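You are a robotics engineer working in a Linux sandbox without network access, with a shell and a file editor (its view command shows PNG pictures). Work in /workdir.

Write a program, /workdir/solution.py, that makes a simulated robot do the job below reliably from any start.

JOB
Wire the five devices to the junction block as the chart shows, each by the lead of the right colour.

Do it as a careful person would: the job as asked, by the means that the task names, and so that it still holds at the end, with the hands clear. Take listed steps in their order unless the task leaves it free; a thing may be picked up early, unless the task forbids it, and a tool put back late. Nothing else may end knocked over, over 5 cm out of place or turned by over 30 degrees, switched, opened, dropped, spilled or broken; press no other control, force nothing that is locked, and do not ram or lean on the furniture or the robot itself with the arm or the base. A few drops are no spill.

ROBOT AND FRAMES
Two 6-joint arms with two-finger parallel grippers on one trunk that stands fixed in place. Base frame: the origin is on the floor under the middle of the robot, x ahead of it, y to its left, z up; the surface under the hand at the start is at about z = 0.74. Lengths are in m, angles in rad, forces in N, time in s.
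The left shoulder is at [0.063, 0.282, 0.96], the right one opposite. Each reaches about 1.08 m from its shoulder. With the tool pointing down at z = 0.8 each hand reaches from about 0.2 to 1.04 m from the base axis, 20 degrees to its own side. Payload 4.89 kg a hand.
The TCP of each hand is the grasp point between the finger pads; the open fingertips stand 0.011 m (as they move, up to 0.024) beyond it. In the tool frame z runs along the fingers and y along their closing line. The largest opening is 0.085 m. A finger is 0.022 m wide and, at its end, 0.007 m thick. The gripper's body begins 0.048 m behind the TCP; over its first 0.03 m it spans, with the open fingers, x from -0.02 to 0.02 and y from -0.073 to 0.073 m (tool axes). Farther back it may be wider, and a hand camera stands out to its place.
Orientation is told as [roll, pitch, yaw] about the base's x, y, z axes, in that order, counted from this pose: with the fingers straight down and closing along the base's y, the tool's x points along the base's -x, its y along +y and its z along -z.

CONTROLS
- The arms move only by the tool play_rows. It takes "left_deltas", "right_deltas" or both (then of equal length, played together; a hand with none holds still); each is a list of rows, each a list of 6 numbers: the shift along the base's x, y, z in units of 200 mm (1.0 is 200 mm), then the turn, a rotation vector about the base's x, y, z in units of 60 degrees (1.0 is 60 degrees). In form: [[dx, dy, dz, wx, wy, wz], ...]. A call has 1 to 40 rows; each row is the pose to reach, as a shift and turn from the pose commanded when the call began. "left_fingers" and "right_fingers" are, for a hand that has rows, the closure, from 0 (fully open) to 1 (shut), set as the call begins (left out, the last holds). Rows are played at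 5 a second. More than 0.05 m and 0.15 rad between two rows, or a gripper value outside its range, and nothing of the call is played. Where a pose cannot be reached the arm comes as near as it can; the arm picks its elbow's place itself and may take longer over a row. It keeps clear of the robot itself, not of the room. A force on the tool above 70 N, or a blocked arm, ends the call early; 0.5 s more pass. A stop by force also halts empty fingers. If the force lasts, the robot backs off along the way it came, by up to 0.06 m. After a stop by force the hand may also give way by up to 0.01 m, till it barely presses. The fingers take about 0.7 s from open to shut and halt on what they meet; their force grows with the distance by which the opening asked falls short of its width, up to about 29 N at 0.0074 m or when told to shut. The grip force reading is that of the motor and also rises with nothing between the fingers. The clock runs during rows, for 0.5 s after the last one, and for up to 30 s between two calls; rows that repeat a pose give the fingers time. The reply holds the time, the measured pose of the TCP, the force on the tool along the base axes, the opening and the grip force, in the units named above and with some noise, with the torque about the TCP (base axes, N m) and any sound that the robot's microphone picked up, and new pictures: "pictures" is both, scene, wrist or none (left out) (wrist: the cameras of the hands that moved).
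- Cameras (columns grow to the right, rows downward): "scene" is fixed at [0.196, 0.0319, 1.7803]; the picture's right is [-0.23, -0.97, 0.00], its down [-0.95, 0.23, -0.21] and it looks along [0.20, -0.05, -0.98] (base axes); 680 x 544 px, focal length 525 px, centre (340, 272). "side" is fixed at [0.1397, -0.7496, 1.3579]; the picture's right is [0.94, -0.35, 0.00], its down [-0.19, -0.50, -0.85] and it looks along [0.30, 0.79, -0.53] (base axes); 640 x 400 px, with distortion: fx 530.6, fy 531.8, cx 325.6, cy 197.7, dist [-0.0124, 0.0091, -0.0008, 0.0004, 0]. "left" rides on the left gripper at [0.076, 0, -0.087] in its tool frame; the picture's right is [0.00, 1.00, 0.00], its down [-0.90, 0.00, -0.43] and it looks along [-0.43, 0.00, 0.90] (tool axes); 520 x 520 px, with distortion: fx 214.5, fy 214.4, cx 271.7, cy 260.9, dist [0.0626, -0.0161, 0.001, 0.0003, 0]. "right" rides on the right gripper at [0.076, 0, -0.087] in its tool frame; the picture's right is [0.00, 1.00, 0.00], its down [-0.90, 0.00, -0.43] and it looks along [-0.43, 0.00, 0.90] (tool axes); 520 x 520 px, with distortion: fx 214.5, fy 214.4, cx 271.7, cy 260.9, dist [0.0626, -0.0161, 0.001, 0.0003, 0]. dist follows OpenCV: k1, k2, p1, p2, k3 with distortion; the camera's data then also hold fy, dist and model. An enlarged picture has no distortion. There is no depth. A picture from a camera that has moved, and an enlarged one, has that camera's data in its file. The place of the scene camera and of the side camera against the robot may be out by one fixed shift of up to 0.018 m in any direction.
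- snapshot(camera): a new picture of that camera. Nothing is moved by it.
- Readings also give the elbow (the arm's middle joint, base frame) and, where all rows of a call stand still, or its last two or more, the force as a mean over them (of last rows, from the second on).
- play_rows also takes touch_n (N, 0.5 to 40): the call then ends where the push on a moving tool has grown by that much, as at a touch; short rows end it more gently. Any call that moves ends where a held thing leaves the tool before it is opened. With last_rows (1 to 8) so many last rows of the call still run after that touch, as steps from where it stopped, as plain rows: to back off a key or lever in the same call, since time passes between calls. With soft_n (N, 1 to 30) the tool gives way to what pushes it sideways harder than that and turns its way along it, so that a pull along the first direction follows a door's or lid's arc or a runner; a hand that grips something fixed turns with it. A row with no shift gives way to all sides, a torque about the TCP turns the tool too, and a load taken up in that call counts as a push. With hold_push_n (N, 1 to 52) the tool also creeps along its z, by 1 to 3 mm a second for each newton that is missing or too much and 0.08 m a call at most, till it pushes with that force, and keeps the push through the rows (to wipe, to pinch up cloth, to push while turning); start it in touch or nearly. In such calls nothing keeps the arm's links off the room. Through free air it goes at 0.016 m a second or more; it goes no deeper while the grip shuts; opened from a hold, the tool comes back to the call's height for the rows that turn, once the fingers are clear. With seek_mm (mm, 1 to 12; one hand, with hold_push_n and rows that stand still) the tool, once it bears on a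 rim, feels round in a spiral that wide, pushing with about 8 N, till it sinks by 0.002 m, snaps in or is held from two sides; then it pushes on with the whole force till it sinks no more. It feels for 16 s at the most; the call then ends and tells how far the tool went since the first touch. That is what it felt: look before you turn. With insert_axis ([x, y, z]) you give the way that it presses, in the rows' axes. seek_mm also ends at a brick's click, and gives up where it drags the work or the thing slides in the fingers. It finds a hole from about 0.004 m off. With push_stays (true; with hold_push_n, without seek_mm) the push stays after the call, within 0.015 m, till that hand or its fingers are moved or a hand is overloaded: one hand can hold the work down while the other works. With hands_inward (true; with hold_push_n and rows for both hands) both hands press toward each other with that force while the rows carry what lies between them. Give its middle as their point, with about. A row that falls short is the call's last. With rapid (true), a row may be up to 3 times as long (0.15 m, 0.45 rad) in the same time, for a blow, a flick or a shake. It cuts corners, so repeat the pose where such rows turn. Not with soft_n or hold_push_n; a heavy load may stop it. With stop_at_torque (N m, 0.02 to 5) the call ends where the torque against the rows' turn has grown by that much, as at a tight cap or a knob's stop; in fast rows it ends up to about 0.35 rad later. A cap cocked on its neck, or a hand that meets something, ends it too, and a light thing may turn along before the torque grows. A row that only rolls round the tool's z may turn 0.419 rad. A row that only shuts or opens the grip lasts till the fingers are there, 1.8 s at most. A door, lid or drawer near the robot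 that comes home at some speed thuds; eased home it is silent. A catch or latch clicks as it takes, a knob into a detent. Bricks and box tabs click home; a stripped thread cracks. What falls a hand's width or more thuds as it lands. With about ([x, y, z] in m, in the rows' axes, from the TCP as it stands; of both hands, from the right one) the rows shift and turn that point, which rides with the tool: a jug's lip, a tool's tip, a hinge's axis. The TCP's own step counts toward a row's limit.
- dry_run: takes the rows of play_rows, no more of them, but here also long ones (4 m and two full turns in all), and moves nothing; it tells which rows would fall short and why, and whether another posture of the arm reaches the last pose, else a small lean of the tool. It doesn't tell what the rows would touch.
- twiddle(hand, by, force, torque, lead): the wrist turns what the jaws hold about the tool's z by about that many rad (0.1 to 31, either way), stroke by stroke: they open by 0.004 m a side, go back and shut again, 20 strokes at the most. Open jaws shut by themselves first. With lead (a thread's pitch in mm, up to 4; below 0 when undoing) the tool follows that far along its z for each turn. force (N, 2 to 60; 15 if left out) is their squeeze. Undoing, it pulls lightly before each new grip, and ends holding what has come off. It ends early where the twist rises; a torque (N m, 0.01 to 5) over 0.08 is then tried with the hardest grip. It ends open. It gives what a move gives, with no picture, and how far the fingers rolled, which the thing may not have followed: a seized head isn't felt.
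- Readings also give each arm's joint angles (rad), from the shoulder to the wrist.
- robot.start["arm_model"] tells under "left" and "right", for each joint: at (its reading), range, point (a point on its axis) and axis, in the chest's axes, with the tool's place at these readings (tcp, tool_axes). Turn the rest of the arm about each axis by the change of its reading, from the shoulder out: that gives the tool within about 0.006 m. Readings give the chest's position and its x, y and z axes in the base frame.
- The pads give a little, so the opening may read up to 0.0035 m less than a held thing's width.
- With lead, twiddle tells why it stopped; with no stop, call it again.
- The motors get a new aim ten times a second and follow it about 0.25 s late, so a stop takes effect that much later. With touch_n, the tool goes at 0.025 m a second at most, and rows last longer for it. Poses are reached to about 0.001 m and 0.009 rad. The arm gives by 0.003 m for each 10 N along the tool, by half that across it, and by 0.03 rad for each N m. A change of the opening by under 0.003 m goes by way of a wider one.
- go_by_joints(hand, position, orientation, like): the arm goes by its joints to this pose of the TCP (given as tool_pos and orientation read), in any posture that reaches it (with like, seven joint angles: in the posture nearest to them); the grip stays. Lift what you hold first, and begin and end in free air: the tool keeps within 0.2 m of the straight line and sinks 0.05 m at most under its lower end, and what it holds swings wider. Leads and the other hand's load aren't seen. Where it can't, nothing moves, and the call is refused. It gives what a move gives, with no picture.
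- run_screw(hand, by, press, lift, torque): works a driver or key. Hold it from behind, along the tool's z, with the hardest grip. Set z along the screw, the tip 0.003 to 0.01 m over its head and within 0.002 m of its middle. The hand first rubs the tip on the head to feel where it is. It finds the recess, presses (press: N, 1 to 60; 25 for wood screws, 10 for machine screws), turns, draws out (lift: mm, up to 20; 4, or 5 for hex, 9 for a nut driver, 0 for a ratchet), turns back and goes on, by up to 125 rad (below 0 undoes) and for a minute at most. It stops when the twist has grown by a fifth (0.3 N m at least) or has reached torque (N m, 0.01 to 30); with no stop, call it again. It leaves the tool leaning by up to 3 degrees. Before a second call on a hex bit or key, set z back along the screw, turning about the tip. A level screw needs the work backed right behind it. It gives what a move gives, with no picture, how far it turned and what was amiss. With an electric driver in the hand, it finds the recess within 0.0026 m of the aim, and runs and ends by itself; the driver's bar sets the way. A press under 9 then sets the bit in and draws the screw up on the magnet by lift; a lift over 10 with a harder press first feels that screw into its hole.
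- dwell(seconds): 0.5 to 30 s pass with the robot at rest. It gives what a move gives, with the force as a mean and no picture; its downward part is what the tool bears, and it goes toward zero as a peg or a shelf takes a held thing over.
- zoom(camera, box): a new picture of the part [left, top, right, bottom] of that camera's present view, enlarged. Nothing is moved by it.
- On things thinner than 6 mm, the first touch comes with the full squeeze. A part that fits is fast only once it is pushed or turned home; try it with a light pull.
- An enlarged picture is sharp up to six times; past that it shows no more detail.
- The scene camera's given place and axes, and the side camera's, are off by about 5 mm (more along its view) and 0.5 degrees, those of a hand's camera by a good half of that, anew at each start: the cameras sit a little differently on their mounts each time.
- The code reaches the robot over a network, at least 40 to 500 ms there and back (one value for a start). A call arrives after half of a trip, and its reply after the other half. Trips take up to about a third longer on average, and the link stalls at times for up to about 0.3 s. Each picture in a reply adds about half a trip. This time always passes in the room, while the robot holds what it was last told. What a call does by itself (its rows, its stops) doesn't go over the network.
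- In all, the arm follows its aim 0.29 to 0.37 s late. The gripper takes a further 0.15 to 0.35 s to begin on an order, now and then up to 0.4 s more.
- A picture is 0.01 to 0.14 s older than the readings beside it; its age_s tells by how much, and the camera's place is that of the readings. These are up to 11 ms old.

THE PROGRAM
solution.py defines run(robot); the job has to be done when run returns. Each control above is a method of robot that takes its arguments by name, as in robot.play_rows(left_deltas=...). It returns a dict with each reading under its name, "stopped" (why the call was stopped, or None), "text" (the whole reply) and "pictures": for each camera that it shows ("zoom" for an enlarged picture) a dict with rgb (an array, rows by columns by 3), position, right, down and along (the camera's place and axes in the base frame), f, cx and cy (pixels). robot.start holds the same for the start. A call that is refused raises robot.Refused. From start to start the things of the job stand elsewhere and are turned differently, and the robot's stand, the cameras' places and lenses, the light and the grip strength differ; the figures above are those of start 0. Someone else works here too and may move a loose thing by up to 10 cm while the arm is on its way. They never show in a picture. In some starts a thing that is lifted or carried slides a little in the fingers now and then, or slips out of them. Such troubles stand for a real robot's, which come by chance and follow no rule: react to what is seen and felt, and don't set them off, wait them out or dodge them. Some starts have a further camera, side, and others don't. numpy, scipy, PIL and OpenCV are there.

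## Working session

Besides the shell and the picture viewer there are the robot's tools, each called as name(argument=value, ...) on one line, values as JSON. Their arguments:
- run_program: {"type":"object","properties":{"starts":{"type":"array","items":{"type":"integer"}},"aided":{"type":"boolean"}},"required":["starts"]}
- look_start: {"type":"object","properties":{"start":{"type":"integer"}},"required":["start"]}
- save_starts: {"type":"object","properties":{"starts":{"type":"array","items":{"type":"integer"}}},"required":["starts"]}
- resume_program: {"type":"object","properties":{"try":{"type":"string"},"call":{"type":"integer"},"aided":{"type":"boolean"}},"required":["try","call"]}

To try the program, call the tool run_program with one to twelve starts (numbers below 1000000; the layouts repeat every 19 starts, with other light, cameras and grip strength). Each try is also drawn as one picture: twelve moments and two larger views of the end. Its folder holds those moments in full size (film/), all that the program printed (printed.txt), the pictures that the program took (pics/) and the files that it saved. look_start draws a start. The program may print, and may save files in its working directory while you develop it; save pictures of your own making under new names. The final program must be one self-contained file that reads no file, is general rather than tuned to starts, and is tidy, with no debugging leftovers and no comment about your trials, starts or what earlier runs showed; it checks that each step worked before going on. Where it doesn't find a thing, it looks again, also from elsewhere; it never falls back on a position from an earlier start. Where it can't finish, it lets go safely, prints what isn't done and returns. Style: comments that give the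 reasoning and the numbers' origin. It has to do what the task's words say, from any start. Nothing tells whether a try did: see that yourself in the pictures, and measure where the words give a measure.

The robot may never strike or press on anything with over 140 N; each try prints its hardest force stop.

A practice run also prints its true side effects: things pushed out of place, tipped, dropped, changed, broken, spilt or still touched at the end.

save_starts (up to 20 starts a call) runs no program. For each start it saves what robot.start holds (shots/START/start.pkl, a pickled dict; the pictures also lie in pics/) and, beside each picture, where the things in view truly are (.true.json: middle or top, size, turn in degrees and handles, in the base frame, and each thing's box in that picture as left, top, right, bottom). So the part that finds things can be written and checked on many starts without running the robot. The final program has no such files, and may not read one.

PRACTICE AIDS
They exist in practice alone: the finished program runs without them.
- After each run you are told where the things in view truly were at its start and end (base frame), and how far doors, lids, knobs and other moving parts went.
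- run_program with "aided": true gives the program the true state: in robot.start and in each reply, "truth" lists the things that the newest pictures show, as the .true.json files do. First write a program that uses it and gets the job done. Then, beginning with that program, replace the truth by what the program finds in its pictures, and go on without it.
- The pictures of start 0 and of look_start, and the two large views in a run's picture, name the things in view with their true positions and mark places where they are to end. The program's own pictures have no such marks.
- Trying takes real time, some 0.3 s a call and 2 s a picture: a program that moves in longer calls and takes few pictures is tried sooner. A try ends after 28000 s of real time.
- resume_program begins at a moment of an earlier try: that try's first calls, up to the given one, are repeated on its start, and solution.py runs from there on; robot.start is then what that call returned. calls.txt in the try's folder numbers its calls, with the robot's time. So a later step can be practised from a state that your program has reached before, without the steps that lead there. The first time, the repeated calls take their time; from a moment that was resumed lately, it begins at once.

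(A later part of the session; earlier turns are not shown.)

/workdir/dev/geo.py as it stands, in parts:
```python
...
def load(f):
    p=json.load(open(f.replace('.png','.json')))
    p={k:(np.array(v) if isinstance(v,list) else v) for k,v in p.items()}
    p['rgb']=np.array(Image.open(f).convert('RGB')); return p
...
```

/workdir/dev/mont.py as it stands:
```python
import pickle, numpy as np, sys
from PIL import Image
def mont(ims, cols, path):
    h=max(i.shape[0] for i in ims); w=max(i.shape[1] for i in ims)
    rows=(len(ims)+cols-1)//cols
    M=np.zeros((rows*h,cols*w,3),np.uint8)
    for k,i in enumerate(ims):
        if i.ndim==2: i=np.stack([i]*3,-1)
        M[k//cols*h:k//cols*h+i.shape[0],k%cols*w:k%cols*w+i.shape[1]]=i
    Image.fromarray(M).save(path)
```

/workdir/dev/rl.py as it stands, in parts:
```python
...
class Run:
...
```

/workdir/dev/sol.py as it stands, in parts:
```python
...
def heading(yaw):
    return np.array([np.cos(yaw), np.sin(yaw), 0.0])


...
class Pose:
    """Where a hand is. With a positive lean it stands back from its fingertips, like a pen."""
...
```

```bash
cd /workdir/dev; cat build.sh debug.py rl.py mkexp.py; ls ../runs/013_start3 ../runs/013_start3/film; cat ../runs/013_start3/printed.txt | head -120
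```

```text
#!/bin/bash
# build.sh [debug]: joins the parts into solution.py
cd /workdir/dev; cat src/*.py > sol.py
if [ "$1" = debug ]; then cat sol.py debug.py > ../solution.py; elif [ "$1" = final ]; then cp sol.py ../solution.py; fi


# ---- development aids
import pickle
np.set_printoptions(precision=4, suppress=True, linewidth=200)
_LOG = []


class _Spy:
    def __init__(self, robot):
        self.robot, self.start, self.n = robot, robot.start, 0
        self.Refused = robot.Refused

    def __getattr__(self, name):
        def call(**kw):
            r = getattr(self.robot, name)(**kw)
            self.n += 1
            if r.get("heard"):
                print("      heard", self.n, r["heard"])
            if r.get("stopped"):
                print("      stopped", self.n, str(r["stopped"])[:90])
            if name == "dry_run" and "fall short" in r["text"]:
                print("      dry", r["text"][:200].replace("\n", " "))
            e = {k: v for k, v in r.items() if k not in ("pictures", "text", "arm_model")}
            e["pictures"] = {k: {a: b for a, b in p.items() if a != "rgb"} for k, p in (r.get("pictures") or {}).items()}
            _LOG.append((self.n, name, kw, e))
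            return r
        return call


_run, _job_init = run, Job.__init__
_JOBS = []


def _init(self, robot):
    _job_init(self, robot)
    _JOBS.append(self)


Job.__init__ = _init


def run(robot):
    try:
        _run(_Spy(robot))
    finally:
        job = _JOBS[-1]
        pickle.dump(dict(log=_LOG, sockets=job.row and job.row.sockets, mounts={a.hand: a.mount for a in job.arms}), open("log.pkl", "wb"))
"""run log access"""
from geo import *
import sol,sys
np.set_printoptions(precision=4,suppress=True,linewidth=200)
class Run:
    def __init__(s,name):
        s.dir=glob.glob(f'../runs/{name}')[0]
        d=pickle.load(open(s.dir+'/log.pkl','rb'));s.log=d['log'];s.mounts=d['mounts'];s.sockets=d['sockets']
        s.row=sol.Row(s.sockets,3) if s.sockets is not None else None
        fs=sorted(glob.glob(s.dir+'/pics/*zoom.png'),key=lambda f:int(f.split('/')[-1].split('_')[0]))
        z=[e for e in s.log if e[1]=='zoom']
        s.z=[dict(n=i+1,file=f,kw=e[2],r=e[3],size=e[2]['box'][2]-e[2]['box'][0]) for f,(i,e) in zip(fs,[(i,e) for i,e in enumerate(s.log) if e[1]=='zoom'])]
    def pic(s,z): return sol.Picture(load(z['file']),s.mounts.get(z['kw']['camera'],np.zeros(7)))
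    def overviews(s):
        o=[z for z in s.z[10:] if z['size']==280]
        return list(zip(o[::2],o[1::2]))
    def view(s,pair):
        m=s.row.point(-0.2,0,0)
        return sol.TableView([s.pic(z) for z in pair],s.row,m-[0.24,0.55,0],m+[0.24,0.55,0],0.001)
def plan(im): return np.ascontiguousarray(np.clip(im,0,255).astype(np.uint8).transpose(1,0,2)[::-1,::-1])
if __name__=='__main__':
    R=Run(sys.argv[1]);ims=[]
    ov=R.overviews();sel=[int(a) for a in sys.argv[2:]] or range(min(len(ov),15))
    for i in sel:
        pair=ov[i]
        m=R.row.point(-0.2,0,0)
        pts=sol.grid(m+[0.23,0.5,0.004],(0,-1,0),(-1,0,0),625,290,0.0016)
        im=np.zeros((290,625,3),np.uint8)
        for z in pair:
            p=R.pic(z);h=p.holds(pts,1);im[h]=np.clip(p.sample(pts)[h]*1.3,0,255)
        cv2.putText(im,f"{i} n={pair[0]['n']}",(4,280),0,0.55,(0,255,0),1);ims.append(im)
    mont(ims,3,'../v/a.png')
"""mkexp.py RUN HAND FILLED_DICT body.py : solution.py that resumes with the run's row and mounts"""
import sys,pickle,glob,subprocess,json
run,hand,filled,body=sys.argv[1:5]
d=pickle.load(open(f'../runs/{run}/log.pkl','rb'))
lens={h:{k:v for k,v in json.load(open(f'../runs/{run}/pics/000_{h}.json')).items() if k in('f','cx','cy')} for h in('left','right')}
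subprocess.run(['./build.sh'])
s=open('sol.py').read()+f'''

def run(robot):
    robot.start=dict(robot.start);robot.start["pictures"]={{h:dict(v,rgb=np.zeros((520,520,3))) for h,v in {lens}.items()}}
    job=Job(robot);job.row=row=Row(np.array({d['sockets'].tolist()}),3);row.filled={filled}
    for a in job.arms: a.mount=np.array({ {h:m.tolist() for h,m in d['mounts'].items()} }[a.hand])
    job.arm=arm=job.arms[HANDS.index("{hand}")]
    job.wiring={{c:sorted((dv,row.ports[p-1])) for dv,c,p in zip(row.devices,("yellow","blue","red","green","white"),(2,5,7,3,6))}}
'''+''.join('    '+l for l in open(body))+open('debug.py').read()
open('../solution.py','w').write(s)
../runs/013_start3:
calls.txt
film
film.png
log.pkl
pics
printed.txt
solution.py

../runs/013_start3/film:
00_0s.png
01_30s.png
02_77s.png
03_106s.png
04_149s.png
05_192s.png
06_270s.png
07_337s.png
08_471s.png
09_591s.png
10_778s.png
11_860s.png
row [0.5589 0.3592 0.7809] [0.5594 0.072  0.7809] [ 0.5598 -0.3102  0.7812] 0.00011
edge -0.3439999999999999
yellow plug [ 0.4754 -0.0039  0.748 ] -1.46 to 0 room 0.024 crowding 0.0
   close [ 0.4767 -0.0047  0.748 ] -1.43 1.6 room 0.025 crowding 0.0 0.025
   take high -0.0003 force [ 0.2 -0.3 -0.1]
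   width 0.0139
   ready 0.0139 [ 0.  -0.2  0.6] [-0.0191 -0.0001 -0.0009]
      heard 41 snap
   pushed 0.0139 [-9.   0.5  2. ] [ 0.0025  0.0007 -0.0002] ['snap']
   eased [ 4.2 -1.4 -2. ] [ 0.0023  0.0009 -0.0003] ['snap']
yellow plug [0.4489 0.1192 0.748 ] -1.03 to 4 room 0.045 crowding 0.0
   close [0.4504 0.1192 0.748 ] -0.95 1.6 room 0.045 crowding 0.0 0.025
   take high 0.0003 force [-0.2  0.3  0.1]
   width 0.014
   ready 0.014 [ 0.4 -0.9 -0.2] [-0.0184 -0.0003  0.0005]
      heard 60 snap
   pushed 0.014 [-9.1  2.2 -0.5] [ 0.0016  0.0002 -0.0008] ['snap']
   eased [ 5.9 -1.5 -1.3] [ 0.0013  0.0004 -0.0007] ['snap']
white plug [ 0.4609 -0.1449  0.748 ] 1.92 to 12 room 0.017 crowding 0.0
   close [ 0.4617 -0.1451  0.748 ] 1.92 1.48 room 0.016 crowding 0.0 0.025
   take high -0.0002 force [0.1 0.5 0.3]
   width 0.0138
   ready 0.0138 [-0.2  0.5 -0.7] [-0.019  -0.0008 -0.0005]
      heard 80 snap
   pushed 0.0138 [-13.9   0.8   3. ] [ 0.0003 -0.0001 -0.0006] ['snap']
   eased [ 7.7  1.1 -1.3] [-0.0001 -0.0002 -0.0005] ['snap']
white plug [ 0.4639 -0.1918  0.748 ] 0.91 to 8 room 0.045 crowding 0.0
   close [ 0.464  -0.1931  0.748 ] 0.93 1.58 room 0.045 crowding 0.0 0.025
   take high -0.0002 force [ 0.2 -0.3 -0.3]
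   width 0.0139
   ready 0.0139 [ 0.4  0.6 -0.9] [-0.0177 -0.0004 -0.0007]
      heard 99 snap
   pushed 0.0139 [-10.8  -1.3   1. ] [ 0.0011  0.0005 -0.0009] ['snap']
   eased [ 8.6 -0.5 -0.8] [ 0.0007  0.0005 -0.0008] ['snap']
green plug [0.3702 0.0878 0.748 ] -1.03 to 5 room 0.045 crowding 0.91
   close [0.3674 0.0888 0.748 ] -1.14 1.44 room 0.045 crowding 0.83 0.025
   shift green traced 101 pinch 5 0 [ 0.35    0.1279  0.7669 -1.1166  0.12    0.    ] way [ 0.3951  0.0694  0.8036 -1.1166  0.12    0.    ] [ 0.3951  0.0694  0.7749 -1.1166  0.12    0.    ]
   take high 0.0019 force [0.7 0.2 2.6]
   width 0.0039
   width 0.0039
green plug [0.4144 0.0304 0.748 ] -1.14 to 5 room 0.045 crowding 2.0
   close [0.4167 0.0305 0.748 ] -1.1 1.5 room 0.045 crowding 1.96 0.0215
   shift green traced 101 pinch 7 0 [ 0.3926  0.0805  0.7669 -1.0516  0.12    0.    ] way [ 0.3935 -0.0005  0.8114 -1.0516  0.12    0.    ] [ 0.3935 -0.0005  0.7749 -1.0516  0.12    0.    ]
   take high 0.0006 force [ 0.1  0.3 -0.2]
   width 0.0036
   width 0.0036
blue plug [ 0.3468 -0.0266  0.748 ] 1.7 to 7 room 0.045 crowding 0.0
   close [ 0.3471 -0.0279  0.748 ] 1.7 1.59 room 0.045 crowding 0.0 0.025
   take high 0.0004 force [-0.4  0.1  0.2]
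   width 0.0141
   ready 0.0141 [-0.4 -0.3 -0.1] [-0.0167 -0.0008 -0.0004]
      heard 154 snap
   pushed 0.0141 [-11.9  -0.2  -0.3] [ 0.0009  0.0005 -0.0002] ['snap']
   eased [ 9.4 -0.3 -1.9] [0.     0.0008 0.0008] ['snap']
blue plug [ 0.22   -0.0281  0.748 ] 2.06 to 1 room 0.045 crowding 0.0
   close [ 0.2185 -0.0292  0.748 ] 2.07 1.34 room 0.045 crowding 0.0 0.025
   take high 0.0001 force [ 0.8 -0.3 -0.2]
   width 0.0139
   ready 0.0139 [-0.3 -0.9 -0.6] [-0.0187  0.0004 -0.0004]
      heard 173 snap
   pushed 0.0139 [-13.4  -1.3   2.2] [-0.0003  0.0007 -0.0001] ['snap']
   eased [6.5 1.9 0. ] [-0.0007  0.0006 -0.0005] ['snap']
red plug [0.3574 0.1009 0.748 ] -1.4 to 2 room 0.045 crowding 0.99
   close [0.3588 0.0996 0.748 ] -1.4 1.57 room 0.045 crowding 0.97 0.025
   shift red traced 100 pinch 5 0.6 [ 0.3496  0.1453  0.7669 -0.7116  0.12    0.    ] way [ 0.4467  0.2135  0.8036 -1.3116  0.12    0.    ] [ 0.4467  0.2135  0.7749 -1.3116  0.12    0.    ]
      stopped 189 stopped in row 13 (left hand): the force on the tool changed by as much as was asked; the 
   take high 0.0031 force [-0.8  0.3  2.7]
   width 0.0033
   width 0.0033
red plug [0.3651 0.1061 0.748 ] -1.34 to 2 room 0.045 crowding 0.84
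   close [0.3662 0.1056 0.748 ] -1.3 1.58 room 0.045 crowding 0.85 0.025
   shift red traced 100 pinch 25 0 [ 0.3221  0.2438  0.7669 -1.2516  0.12    0.    ] way [ 0.4345  0.2353  0.8831 -1.2516  0.12    0.    ] [ 0.412   0.3071  0.7749 -1.2516  0.12    0.    ]
   take high -0.0003 force [0.2 0.4 2.3]
   width 0.0031
   width 0.0031
green plug [ 0.4218 -0.0171  0.748 ] -1.5 to 5 room 0.038 crowding 2.0
   close [ 0.4226 -0.0178  0.748 ] -1.53 1.6 room 0.037 crowding 2.0 0.025
   shift green traced 101 pinch 5 0 [ 0.4222  0.0277  0.7669 -1.4996  0.12    0.    ] way [ 0.3756  0.0941  0.8035 -1.4996  0.12    0.    ] [ 0.3756  0.0941  0.7749 -1.4996  0.12    0.    ]
   take high -0.0002 force [0.  0.1 0.4]
   width 0.0041
   width 0.0041
red plug [0.3562 0.1714 0.748 ] -1.91 to 2 room 0.045 crowding 0.52
   close [0.3558 0.1703 0.748 ] -1.94 1.56 room 0.045 crowding 0.49 0.025
      dry left hand would fall short: row 6, 7 (row 6: joint 6 at its end (1 is at the shoulder); short by 0.067 m and 1.833 rad; another posture of the arm reaches the last pose)
   shift red traced 101 pinch 11 3.1 [0.3874 0.2417 0.7669 1.14   0.12   0.    ] way [0.3891 0.4401 0.8276 1.64   0.12   0.    ] [0.3885 0.446  0.7749 1.64   0.12   0.    ]
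   take high 0.0021 force [0.6 0.4 3.1]
   width 0.0029
   width 0.0029
green plug [0.4132 0.2186 0.748 ] -1.48 to 5 room 0.043 crowding 2.0
   close [0.4141 0.2177 0.748 ] -1.48 1.53 room 0.042 crowding 2.0 0.0215
   shift green traced 42 pinch 5 0 [ 0.411   0.2634  0.7669 -1.4816  0.12    0.    ] way [ 0.3527  0.3541  0.8036 -1.4816  0.12    0.    ] [ 0.3527  0.3541  0.7749 -1.4816  0.12    0.    ]
   take high 0.0005 force [-0.7  0.6 -0.9]
   width 0.0032
   width 0.0032
red plug [0.3004 0.267  0.748 ] -1.32 to 2 room 0.045 crowding 0.0
      dry left hand would fall short: row 3, 4, 5 (row 3: the arm would meet the robot's body; short by 0.1 m and 0.0 rad; another posture of the arm reaches the last pose)
      dry right hand would fall short: row 4, 5, 6 (row 4: the arm would meet the other arm; short by 0.114 m and 0.175 rad; another posture of the arm reaches the last pose)
      dry left hand would fall short: row 3, 4 (row 3: the arm would meet the robot's body; short by 0.073 m and 0.0 rad; another posture of the arm reaches the last pose)
      dry right hand would fall short: row 4, 5, 6, 7 (row 4: the arm would meet the other arm; short by 0.119 m and 0.175 rad; another posture of the arm reaches the last pose)
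      dry left hand would fall short: row 3, 4 (row 3: the arm would meet the robot's body; short by 0.081 m and 0.0 rad; another posture of the arm reaches the last pose)
      dry right hand would fall short: row 4, 5, 6, 7 (row 4: the arm would meet the other arm; short by 0.135 m and 0.175 rad; another posture of the arm reaches the last pose)
      dry right hand would fall short: row 4, 5 (row 4: the arm would meet the other arm; short by 0.044 m and 0.087 rad; another posture of the arm reaches the last pose)
      dry left hand would fall short: row 4 (row 4: the arm would meet the robot's body; short by 0.008 m and 0.0 rad; another posture of the arm reaches the last pose)
      dry left hand would fall short: row 3, 4 (row 3: the arm would meet the robot's body; short by 0.082 m and 0.0 rad; another posture of the arm reaches the last pose)
      dry right hand would fall short: row 4, 5, 6, 7 (row 4: the arm would meet the other arm; short by 0.143 m and 0.209 rad; another posture of the arm reaches the last pose)
      dry right hand would fall short: row 4, 5 (row 4: the arm would meet the other arm; short by 0.051 m and 0.105 rad; another posture of the arm reaches the last pose)
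      dry left hand would fall short: row 4 (row 4: the arm would meet the robot's body; short by 0.027 m and 0.0 rad; another posture of the arm reaches the last pose)
      dry left hand would fall short: row 3, 4 (row 3: the arm would meet the robot's body; short by 0.088 m and 0.0 rad; another posture of the arm reaches the last pose)
      dry right hand would fall short: row 4, 5, 6, 7 (row 4: the arm would meet the other arm; short by 0.158 m and 0.209 rad; another posture of the arm reaches the last pose)
   no pinch
green plug [0.3884 0.2835 0.748 ] -1.19 to 5 room 0.045 crowding 0.24
   close [0.3893 0.281  0.748 ] -1.2 1.57 room 0.045 crowding 0.25 0.025
      stopped 306 stopped in row 13 (left hand): the force on the tool changed by as much as was asked; the 
   take high 0.0016 force [0.2 0.  0.6]
   width 0.014
   ready 0.014 [-0.9  1.  -0.8] [-0.018  -0.0006  0.0002]
      heard 313 snap
   pushed 0.014 [-13.5   3.3   2.1] [ 0.0012  0.0002 -0.001 ] ['snap']
   eased [ 8.2  0.  -2.2] [ 0.0008  0.0002 -0.0014] ['snap']
green plug [0.3922 0.0241 0.748 ] -1.84 to 11 room 0.045 crowding 0.0
```

View /workdir/start0/pics/000_scene.png

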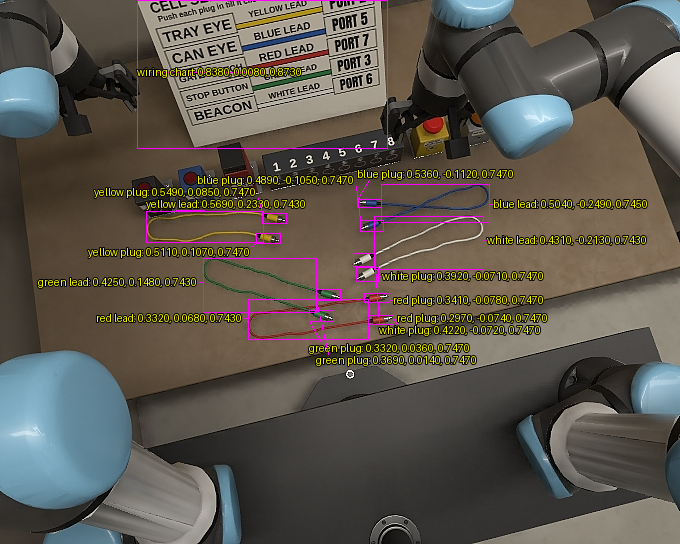

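```bash
cd /workdir/dev; python rl.py 013_start3 0 1 2 3 4 5 6 7 8 9 10 11 12 13 14 15 16 17; ls ../v
```

```text
a.png
b.png
m0.png
m1.png
m2.png
```

View /workdir/v/a.png

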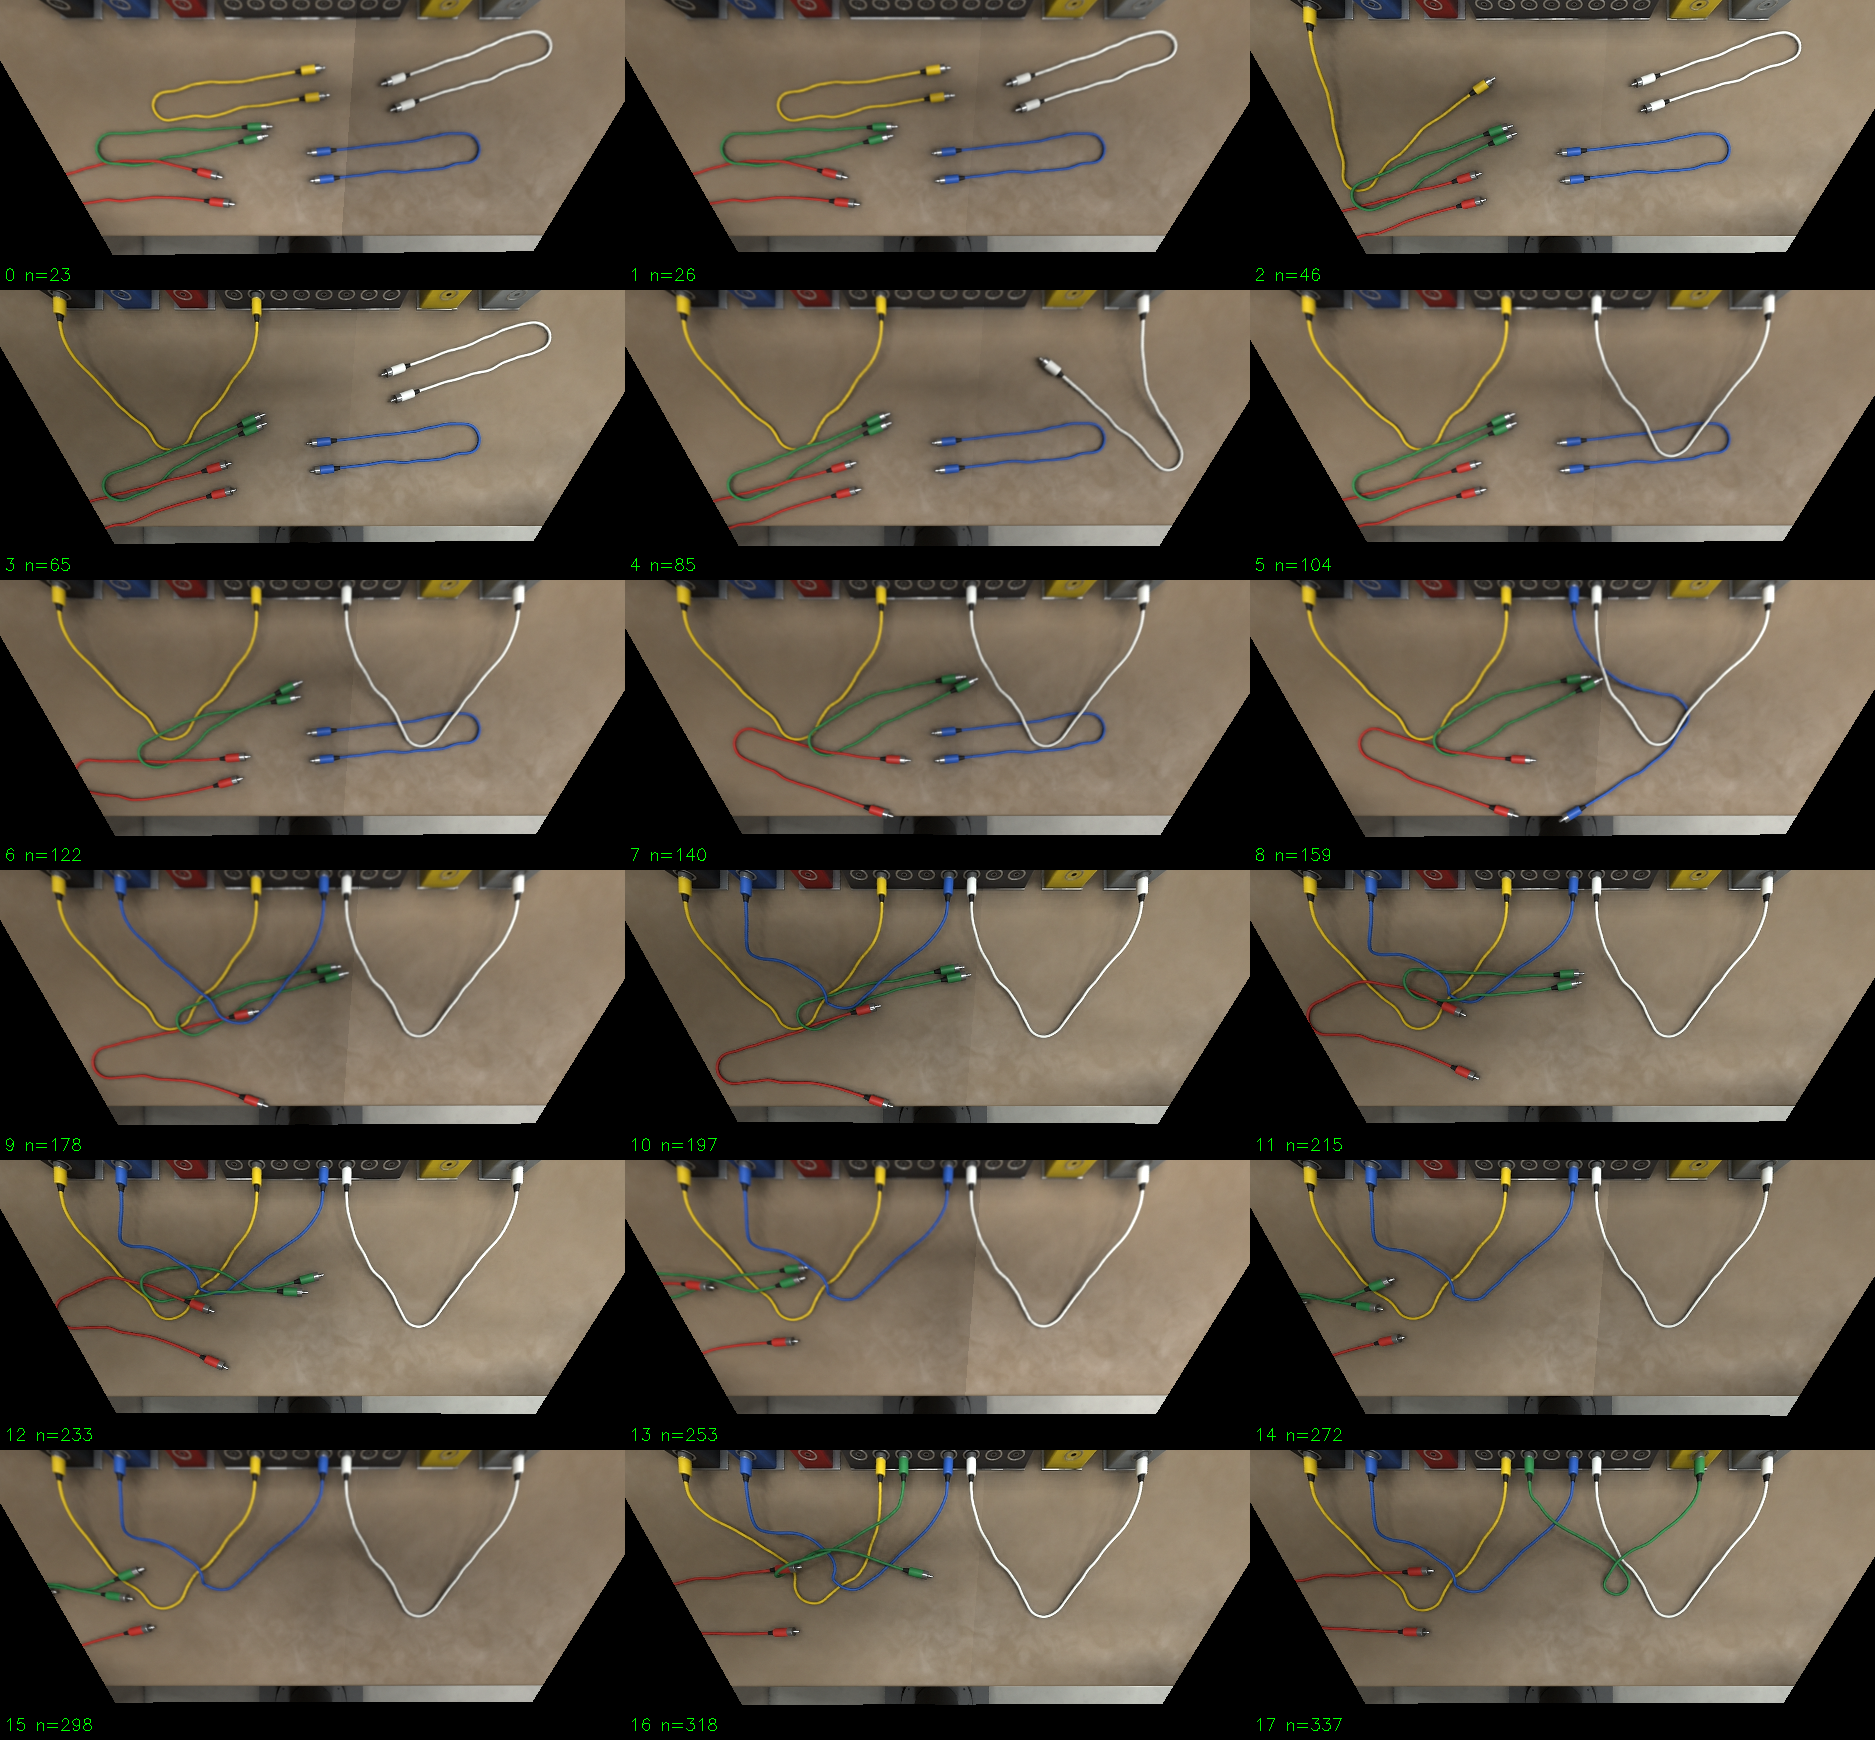

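```bash
cd /workdir/dev; for s in 0 1 2 6 8; do echo == $s; grep -E "plug|ready|pushed|eased|heard|stopped" ../runs/013_start$s/printed.txt | grep -v "heard.*snap" | cut -c1-110 | grep -B3 -A2 -E "pushed.*\[\]|pop"; done | head -120
```

```text
== 0
green plug [ 0.3837 -0.0411  0.7468] -1.81 to 11 room 0.045 crowding 0.23
      stopped 291 stopped in row 13 (left hand): the force on the tool changed by as much as was asked; the 
yellow plug [ 0.5267 -0.0106  0.7468] -1.59 to 0 room 0.001 crowding 0.52
      heard 318 pop
green plug [ 0.4205 -0.1682  0.7468] -1.25 to 11 room 0.045 crowding 0.0
   ready 0.0138 [-0.7  0.4 -0.9] [-0.018   0.0005 -0.0007]
   pushed 0.0138 [-13.7  -0.3   1.5] [0.0006 0.0005 0.0003] ['snap']
   eased [ 8.7  0.2 -1.3] [-0.0008  0.0005  0.0001] ['snap']
yellow plug [0.4656 0.1268 0.7468] -1.02 to 0 room 0.045 crowding 0.01
      heard 355 pop
   ready 0.0142 [ 0.4 -0.9  0.4] [-0.0176 -0.0001 -0.0004]
   pushed 0.0142 [-9.1  1.8  1.5] [ 0.0019 -0.0001  0.0001] ['snap']
== 1
yellow plug [0.5086 0.053  0.7477] -1.26 to 0 room 0.003 crowding 0.0
yellow plug [ 0.5227 -0.0284  0.7477] -1.0 to 0 room 0.0 crowding 0.27
yellow plug [ 0.4261 -0.0077  0.7477] -1.37 to 0 room 0.036 crowding 0.02
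      heard 290 pop
   ready 0.0144 [-0.6 -0.1  0.4] [-0.0176 -0.0001 -0.0005]
      stopped 293 stopped in row 24 (left hand): the force on the tool changed by as much as was asked; the 
== 2
   ready 0.0142 [-0.8  0.1 -0.6] [-0.0178 -0.0004 -0.0003]
   pushed 0.0142 [-10.4   0.6   1.3] [ 0.0018 -0.0003  0.0001] ['snap']
   eased [ 8.   1.2 -1.1] [ 0.0014 -0.0003 -0.0001] ['snap']
      heard 302 pop
red plug [0.247  0.2134 0.748 ] 2.12 to 9 room 0.045 crowding 0.0
   ready 0.0134 [-0.2  0.  -0.3] [-0.0182 -0.0009 -0.0002]
== 6
      stopped 145 stopped in row 14 (left hand): the force on the tool changed by as much as was asked; the 
   ready 0.0133 [-4.4  1.2  0.7] [-0.0193  0.0012  0.0006]
      stopped 152 stopped in row 7 (left hand): the force on the tool changed by as much as was asked; the c
   pushed 0.0128 [-2.6  0.4 -0.7] [-0.0191  0.0001 -0.0007] []
   eased [ 0.1 -1.2 -0.3] [-0.0194 -0.0004  0.0003] []
blue plug [ 0.4757 -0.1347  0.7473] 1.53 to 7 room 0.045 crowding 0.0
--
   pushed 0.0136 [-13.1   0.    0.7] [0.0002 0.     0.0002] ['snap']
   eased [ 8.1 -3.  -3.6] [-0.002   0.0001 -0.0004] ['snap']
green plug [0.6304 0.0609 0.7473] 0.01 to 5 room 0.0 crowding 0.0
      heard 245 pop
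green plug [0.5164 0.2029 0.7473] -1.2 to 5 room 0.045 crowding 0.15
green plug [0.5379 0.1134 0.7473] -1.51 to 5 room 0.026 crowding 0.02
--
      stopped 332 stopped in row 12 (right hand): the force on the tool changed by as much as was asked; the
   ready 0.0142 [-0.3 -0.3  0. ] [-0.0174 -0.0008  0.0001]
      stopped 339 stopped in row 17 (right hand): the force on the tool changed by as much as was asked; the
   pushed 0.0142 [-1.7  0.6 -0.9] [-0.0083 -0.0005 -0.001 ] []
   eased [-0.3  1.3 -0.7] [-0.0084 -0.0005 -0.001 ] []
green plug [ 0.6215 -0.2022  0.7473] -0.8 to 11 room 0.01 crowding 0.0
   ready 0.014 [0.5 0.2 0. ] [-0.0183 -0.0002  0.0009]
      stopped 358 stopped in row 13 (right hand): the force on the tool changed by as much as was asked; the
   pushed 0.014 [-0.6 -2.4  2.7] [-0.0071 -0.0003  0.0013] []
   eased [-0.7 -3.7  2.3] [-0.0071 -0.0003  0.0013] []
green plug [ 0.61   -0.207   0.7473] -0.88 to 11 room 0.015 crowding 0.0
   ready 0.014 [ 0.7 -0.4 -0.1] [-0.0184  0.0002 -0.0019]
      stopped 377 stopped in row 23 (right hand): the force on the tool changed by as much as was asked; the
   pushed 0.014 [ 3.2 -1.1 -1.1] [-0.0013 -0.0002  0.0011] []
   eased [-0.3 -1.4  2.5] [-0.0016 -0.0002  0.0007] []
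green plug [ 0.6563 -0.2265  0.7473] -0.07 to 11 room 0.0 crowding 0.0
green plug [ 0.5235 -0.0193  0.7473] 1.56 to 11 room 0.029 crowding 0.23
   ready 0.0142 [ 0.3 -0.3 -1.3] [-0.0186  0.0001  0.0009]
      stopped 411 stopped in row 23 (right hand): the force on the tool changed by as much as was asked; the
   pushed 0.0138 [-1.8 -0.9  0.1] [-0.003  -0.0003 -0.0004] []
   eased [ 1.7 -2.4  0.6] [-0.003  -0.0002 -0.0003] []
green plug [ 0.6505 -0.2224  0.7473] -0.11 to 11 room 0.0 crowding 0.07
== 8
green plug [0.3937 0.1496 0.7473] -2.04 to 5 room 0.045 crowding 0.26
   ready 0.014 [0.3 0.6 0.3] [-0.0172  0.0004 -0.0002]
      stopped 114 stopped in row 16 (left hand): the force on the tool changed by as much as was asked; the 
   pushed 0.014 [-1.2 -0.2  1.6] [-0.0085 -0.0009  0.0002] []
   eased [0.1 0.5 0.2] [-0.0087 -0.0008  0.0001] []
green plug [0.4782 0.0085 0.7473] -1.61 to 5 room 0.014 crowding 0.0
   ready 0.014 [ 0.2  0.5 -0.3] [-0.0187 -0.0004 -0.0009]
      stopped 133 stopped in row 21 (left hand): the force on the tool changed by as much as was asked; the 
   pushed 0.014 [-2.1 -0.4  1.1] [-0.0049  0.0001  0.    ] []
   eased [-1.3  0.5  0.2] [-0.0051  0.0002  0.0001] []
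blue plug [ 0.3341 -0.1079  0.7473] 1.54 to 7 room 0.045 crowding 0.0
--
green plug [0.4826 0.0225 0.7473] -1.55 to 5 room 0.009 crowding 0.0
   ready 0.0141 [-0.6  0.7 -0.4] [-0.0173 -0.0005 -0.0007]
      stopped 264 stopped in row 20 (left hand): the force on the tool changed by as much as was asked; the 
   pushed 0.0141 [0.  0.8 2.9] [-0.0039 -0.0005  0.002 ] []
   eased [-1.   0.1  2.5] [-0.0041 -0.0005  0.0018] []
white plug [ 0.3134 -0.0991  0.7473] 2.0 to 12 room 0.045 crowding 1.32
```

```bash
cd /workdir/dev; cat geo.py; cat > t_hand.py <<'E'
from rl import *
ims=[]
for name in sys.argv[1:]:
    R=Run(name)
    zs=[z for z in R.z if z['size']==105]
    for z in zs[1::2]:
        im=cv2.resize(np.asarray(load(z['file'])['rgb']).astype(np.uint8),(260,260),interpolation=cv2.INTER_AREA)
        cv2.putText(im,f"{name[-1]} {z['n']}",(4,14),0,0.5,(0,255,0),1);ims.append(im)
mont(ims,7,'../v/a.png')
E
python t_hand.py 013_start6 013_start8
```

```text
import json, numpy as np, cv2, glob, pickle
from PIL import Image
from mont import mont
def load(f):
    p=json.load(open(f.replace('.png','.json')))
    p={k:(np.array(v) if isinstance(v,list) else v) for k,v in p.items()}
    p['rgb']=np.array(Image.open(f).convert('RGB')); return p
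def proj(p,X):
    X=np.asarray(X,float); d=X-p['position']
    x=d@p['right']/(d@p['along']); y=d@p['down']/(d@p['along'])
    if 'dist' in p and p['dist'] is not None:
        k1,k2,p1,p2,k3=p['dist']; r2=x*x+y*y; s=1+k1*r2+k2*r2**2+k3*r2**3
        x,y=x*s+2*p1*x*y+p2*(r2+2*x*x), y*s+p1*(r2+2*y*y)+2*p2*x*y
    return np.stack([p['f']*x+p['cx'],p.get('fy',p['f'])*y+p['cy']],-1)
def rect(p,O,U,V,w,h,res):
    u,v=np.meshgrid(np.arange(w)*res,np.arange(h)*res)
    X=np.array(O)+u[...,None]*np.array(U)+v[...,None]*np.array(V)
    q=proj(p,X).astype(np.float32)
    return cv2.remap(p['rgb'],q[...,0],q[...,1],cv2.INTER_CUBIC)
def ray(p,uv):
    K=np.array([[p['f'],0,p['cx']],[0,p.get('fy',p['f']),p['cy']],[0,0,1]])
    n=cv2.undistortPoints(np.array(uv,float).reshape(-1,1,2),K,p.get('dist'))[0,0]
    d=n[0]*p['right']+n[1]*p['down']+p['along']; return d/np.linalg.norm(d)
def tri(obs):
    A=np.zeros((3,3));b=np.zeros(3)
    for p,uv in obs:
        d=ray(p,uv);M=np.eye(3)-np.outer(d,d);A+=M;b+=M@p['position']
    return np.linalg.solve(A,b)
```

View /workdir/v/a.png

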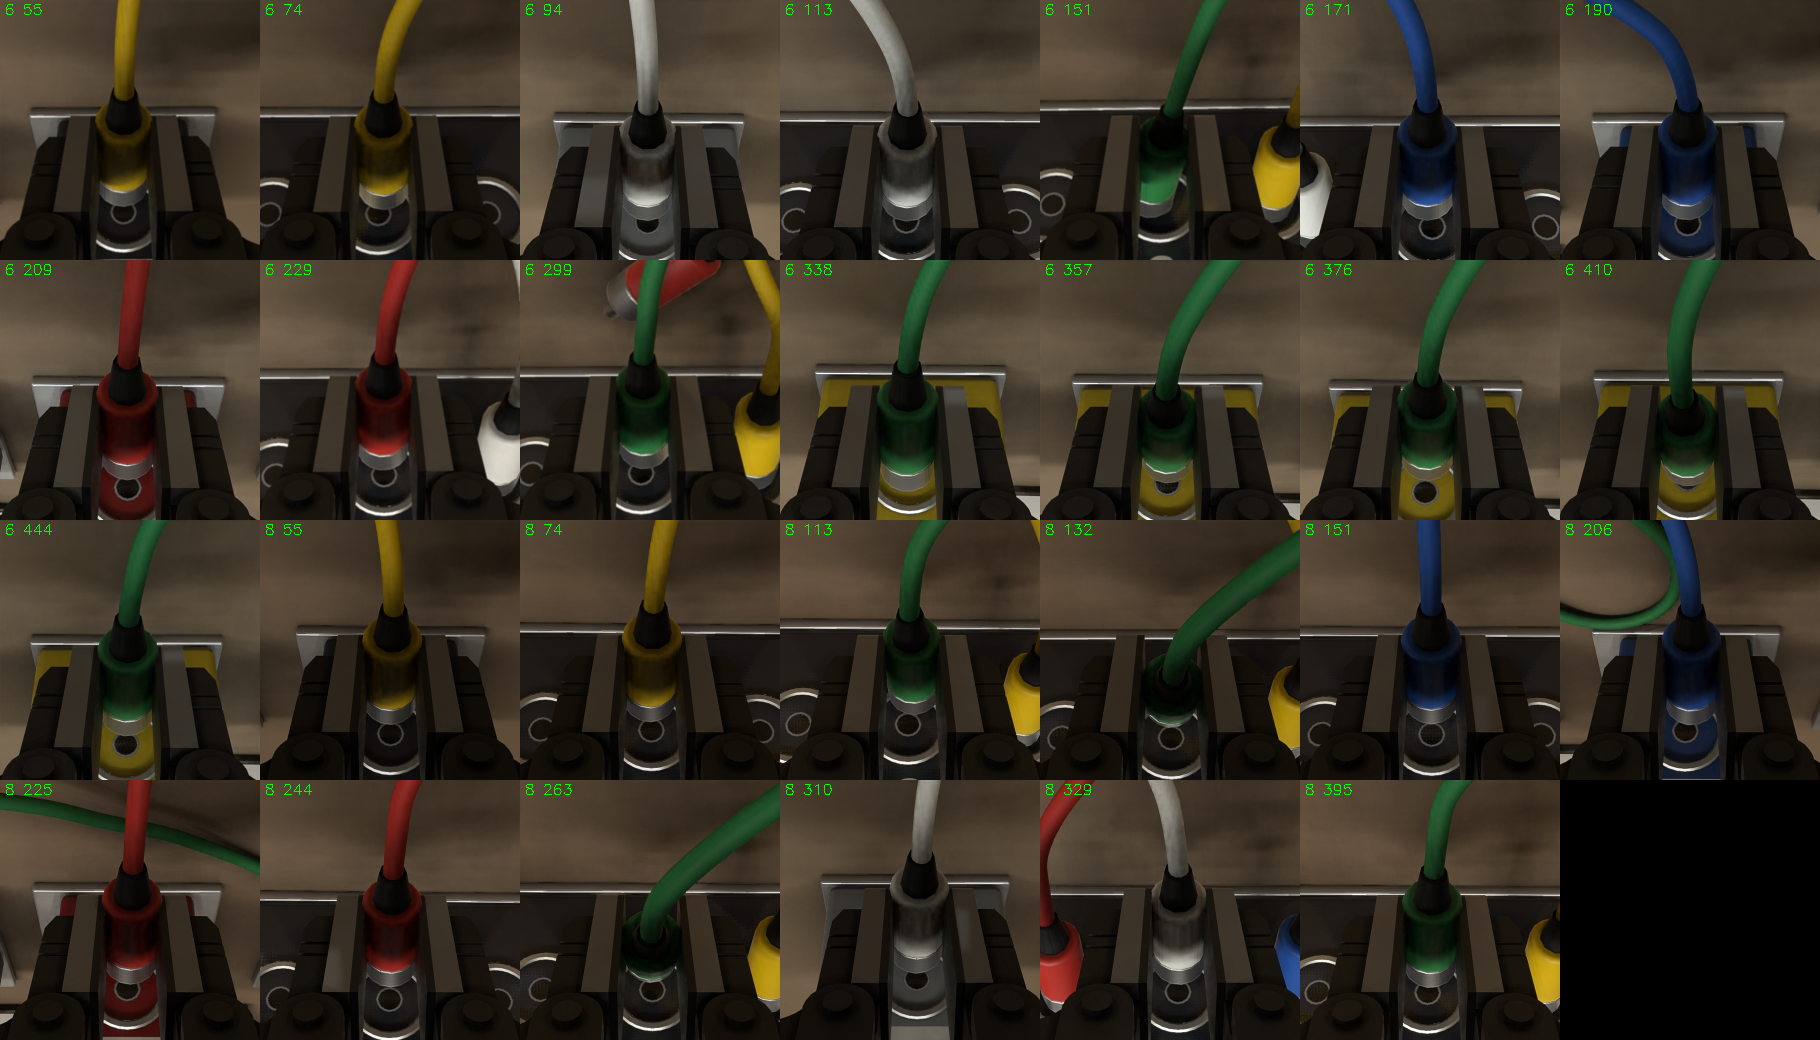

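```bash
cd /workdir/dev; cat > t_hand2.py <<'E'
from rl import *
first=True
for name in sys.argv[1:]:
    R=Run(name)
    zs=[z for z in R.z if z['size']==105]
    for j,z in enumerate(zs):
        h=z['kw']['camera']
        prev=[e for e in R.log[:z['n']] if e[1]=='play_rows'][-1][3]
        r,p,y=prev[h+'_orientation'];pose=sol.Pose(prev[h+'_tool_pos'],y,-p,r)
        T=z['r'].get('truth')
        if first: print(T if not isinstance(T,dict) else list(T.items())[0]);first=False
        things=T if isinstance(T,list) else sum(T.values(),[])
        pl=[t for t in things if 'plug' in t['name']]
        key=[k for k in pl[0] if k in('middle','centre','pos','position')][0] if pl else None
        if not pl: print(z['n'],'none');continue
        t=min(pl,key=lambda t:np.linalg.norm(np.array(t[key])-pose.position))
        d=(np.array(t[key])-pose.position)
        hd=sol.heading(pose.yaw)
        print(name[-1],z['n'],'grasp' if j%2==0 else '  ready',t['name'][:3],np.round(1000*np.array([d@hd,d@np.cross(sol.UP,hd),d[2]]),1),t.get('size'),{k:v for k,v in t.items() if k not in('name',key,'size','box')},round(np.degrees(pose.yaw)))
E
python t_hand2.py 013_start6 | cut -c1-600
```

```text
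[{'name': 'yellow lead', 'centre': [0.522, 0.185, 0.743], 'corners': [[0.498, 0.291, 0.742], [0.518, 0.057, 0.747], [0.557, 0.076, 0.747], [0.528, 0.293, 0.742]], 'top_z': 0.747}, {'name': 'yellow plug', 'centre': [0.528, 0.037, 0.747], 'size': [0.014, 0.014, 0.05], 'yaw': 159.0, 'tilt': 91, 'foot_top_z': [0.739, 0.755]}, {'name': 'yellow plug', 'centre': [0.567, 0.056, 0.747], 'size': [0.014, 0.014, 0.05], 'yaw': 45.0, 'tilt': 91, 'foot_top_z': [0.739, 0.755]}, {'name': 'blue lead', 'centre': [0.445, -0.279, 0.743], 'corners': [[0.421, -0.381, 0.742], [0.457, -0.381, 0.742], [0.475, -0.16, 0.
6 51 grasp yel [ 11.4  -0.2 -21.3] [0.014, 0.014, 0.05] {'yaw': 45.0, 'tilt': 91, 'foot_top_z': [0.739, 0.755]} -63
6 55   ready yel [ 11.1  -0.3 -20.9] [0.014, 0.014, 0.05] {'yaw': 109.0, 'tilt': 91, 'foot_top_z': [0.772, 0.788]} 0
6 70 grasp yel [ 10.5   0.2 -19.7] [0.014, 0.014, 0.05] {'yaw': 142.0, 'tilt': 91, 'foot_top_z': [0.74, 0.755]} -31
6 74   ready yel [ 10.5  -0.7 -19.5] [0.014, 0.014, 0.05] {'yaw': 170.0, 'tilt': 91, 'foot_top_z': [0.772, 0.788]} 0
6 90 grasp whi [ 12.    0.5 -20.6] [0.014, 0.014, 0.05] {'yaw': 174.0, 'tilt': 91, 'foot_top_z': [0.739, 0.755]} 73
6 94   ready whi [ 11.6  -0.3 -20.5] [0.014, 0.014, 0.05] {'yaw': 104.0, 'tilt': 91, 'foot_top_z': [0.772, 0.788]} 0
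6 109 grasp whi [ 11.1  -0.5 -19.8] [0.014, 0.014, 0.05] {'yaw': -19.0, 'tilt': 90, 'foot_top_z': [0.74, 0.755]} 85
6 113   ready whi [ 10.6  -0.3 -20. ] [0.014, 0.014, 0.05] {'yaw': -101.0, 'tilt': 90, 'foot_top_z': [0.774, 0.789]} 0
6 147 grasp gre [ 20.8  -2.3 -22.8] [0.014, 0.014, 0.05] {'yaw': -86.0, 'tilt': 90, 'foot_top_z': [0.737, 0.757]} 15
6 151   ready gre [ 21.   -2.  -22.4] [0.014, 0.014, 0.05] {'yaw': -103.0, 'tilt': 92, 'foot_top_z': [0.77, 0.792]} 0
6 167 grasp blu [ 10.8  -0.3 -19.8] [0.014, 0.014, 0.05] {'yaw': 123.0, 'tilt': 91, 'foot_top_z': [0.74, 0.755]} 89
6 171   ready blu [ 10.6   0.8 -19.6] [0.014, 0.014, 0.05] {'yaw': 46.0, 'tilt': 91, 'foot_top_z': [0.771, 0.786]} 0
6 186 grasp blu [ 10.5  -0.5 -20.1] [0.014, 0.014, 0.05] {'yaw': -11.0, 'tilt': 91, 'foot_top_z': [0.739, 0.755]} 75
6 190   ready blu [ 10.4  -0.3 -20.2] [0.014, 0.014, 0.05] {'yaw': -84.0, 'tilt': 91, 'foot_top_z': [0.771, 0.788]} -1
6 205 grasp red [  8.9  -0.4 -19.6] [0.014, 0.014, 0.05] {'yaw': -154.0, 'tilt': 91, 'foot_top_z': [0.736, 0.758]} -63
6 209   ready red [  9.    0.1 -19.3] [0.014, 0.014, 0.05] {'yaw': -91.0, 'tilt': 91, 'foot_top_z': [0.768, 0.79]} 0
6 225 grasp red [ 11.2  -0.5 -19.6] [0.014, 0.014, 0.05] {'yaw': 150.0, 'tilt': 91, 'foot_top_z': [0.739, 0.756]} -114
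6 229   ready red [ 11.    0.3 -19.4] [0.014, 0.014, 0.05] {'yaw': -95.0, 'tilt': 91, 'foot_top_z': [0.772, 0.788]} 0
6 295 grasp gre [ 11.6  -0.2 -20.4] [0.014, 0.014, 0.05] {'yaw': -143.0, 'tilt': 90, 'foot_top_z': [0.737, 0.757]} -53
6 299   ready gre [ 12.1   0.5 -20.6] [0.014, 0.014, 0.05] {'yaw': -90.0, 'tilt': 90, 'foot_top_z': [0.769, 0.789]} 0
6 334 grasp gre [ 10.2  -0.  -17.2] [0.014, 0.014, 0.05] {'yaw': 173.0, 'tilt': 95, 'foot_top_z': [0.742, 0.764]} -76
6 338   ready gre [  9.    0.3 -17.9] [0.014, 0.014, 0.05] {'yaw': -113.0, 'tilt': 95, 'foot_top_z': [0.775, 0.796]} 0
6 353 grasp gre [ 11.    0.4 -17.9] [0.014, 0.014, 0.05] {'yaw': -74.0, 'tilt': 83, 'foot_top_z': [0.739, 0.76]} -43
6 357   ready gre [ 11.1  -0.3 -17.4] [0.014, 0.014, 0.05] {'yaw': -32.0, 'tilt': 82, 'foot_top_z': [0.772, 0.794]} 0
6 372 grasp gre [ 10.2   0.2 -18.6] [0.014, 0.014, 0.05] {'yaw': 0.0, 'tilt': 85, 'foot_top_z': [0.739, 0.758]} -50
6 376   ready gre [  9.6   0.3 -18.3] [0.014, 0.014, 0.05] {'yaw': 49.0, 'tilt': 85, 'foot_top_z': [0.769, 0.789]} 0
6 406 grasp gre [ 10.1   0.1 -16.2] [0.014, 0.014, 0.05] {'yaw': 175.0, 'tilt': 80, 'foot_top_z': [0.74, 0.765]} 85
6 410   ready gre [  9.3  -0.6 -15.7] [0.014, 0.014, 0.05] {'yaw': 89.0, 'tilt': 81, 'foot_top_z': [0.774, 0.798]} 0
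6 440 grasp gre [ 10.2   0.2 -20.8] [0.014, 0.014, 0.05] {'yaw': 33.0, 'tilt': 91, 'foot_top_z': [0.738, 0.756]} -59
6 444   ready gre [ 10.    0.1 -20.5] [0.014, 0.014, 0.05] {'yaw': 91.0, 'tilt': 91, 'foot_top_z': [0.77, 0.788]} 0
```

```bash
cd /workdir/dev; cat > t_hand3.py <<'E'
from rl import *
ims=[]
for name,ns in (('013_start6',(55,94,90,338,406,171)),('013_start8',(132,329))):
    R=Run(name)
    for z in R.z:
        if z['n'] in ns:
            im=np.asarray(load(z['file'])['rgb']).astype(np.float32);print(im.shape,load(z['file'])['f'])
            im=(255*(im/255)**0.6).astype(np.uint8)[120:480,150:370]
            im=cv2.resize(im,None,fx=2,fy=2,interpolation=cv2.INTER_CUBIC)
            cv2.putText(im,f"{name[-1]} {z['n']}",(4,14),0,0.5,(0,255,0),1);ims.append(im)
mont(ims,4,'../v/a.png')
E
python t_hand3.py
```

```text
(520, 520, 3) 1066.8
(520, 520, 3) 1066.8
(520, 520, 3) 1066.8
(520, 520, 3) 1066.8
(520, 520, 3) 1066.8
(520, 520, 3) 1066.8
(520, 520, 3) 1066.8
(520, 520, 3) 1066.8
```

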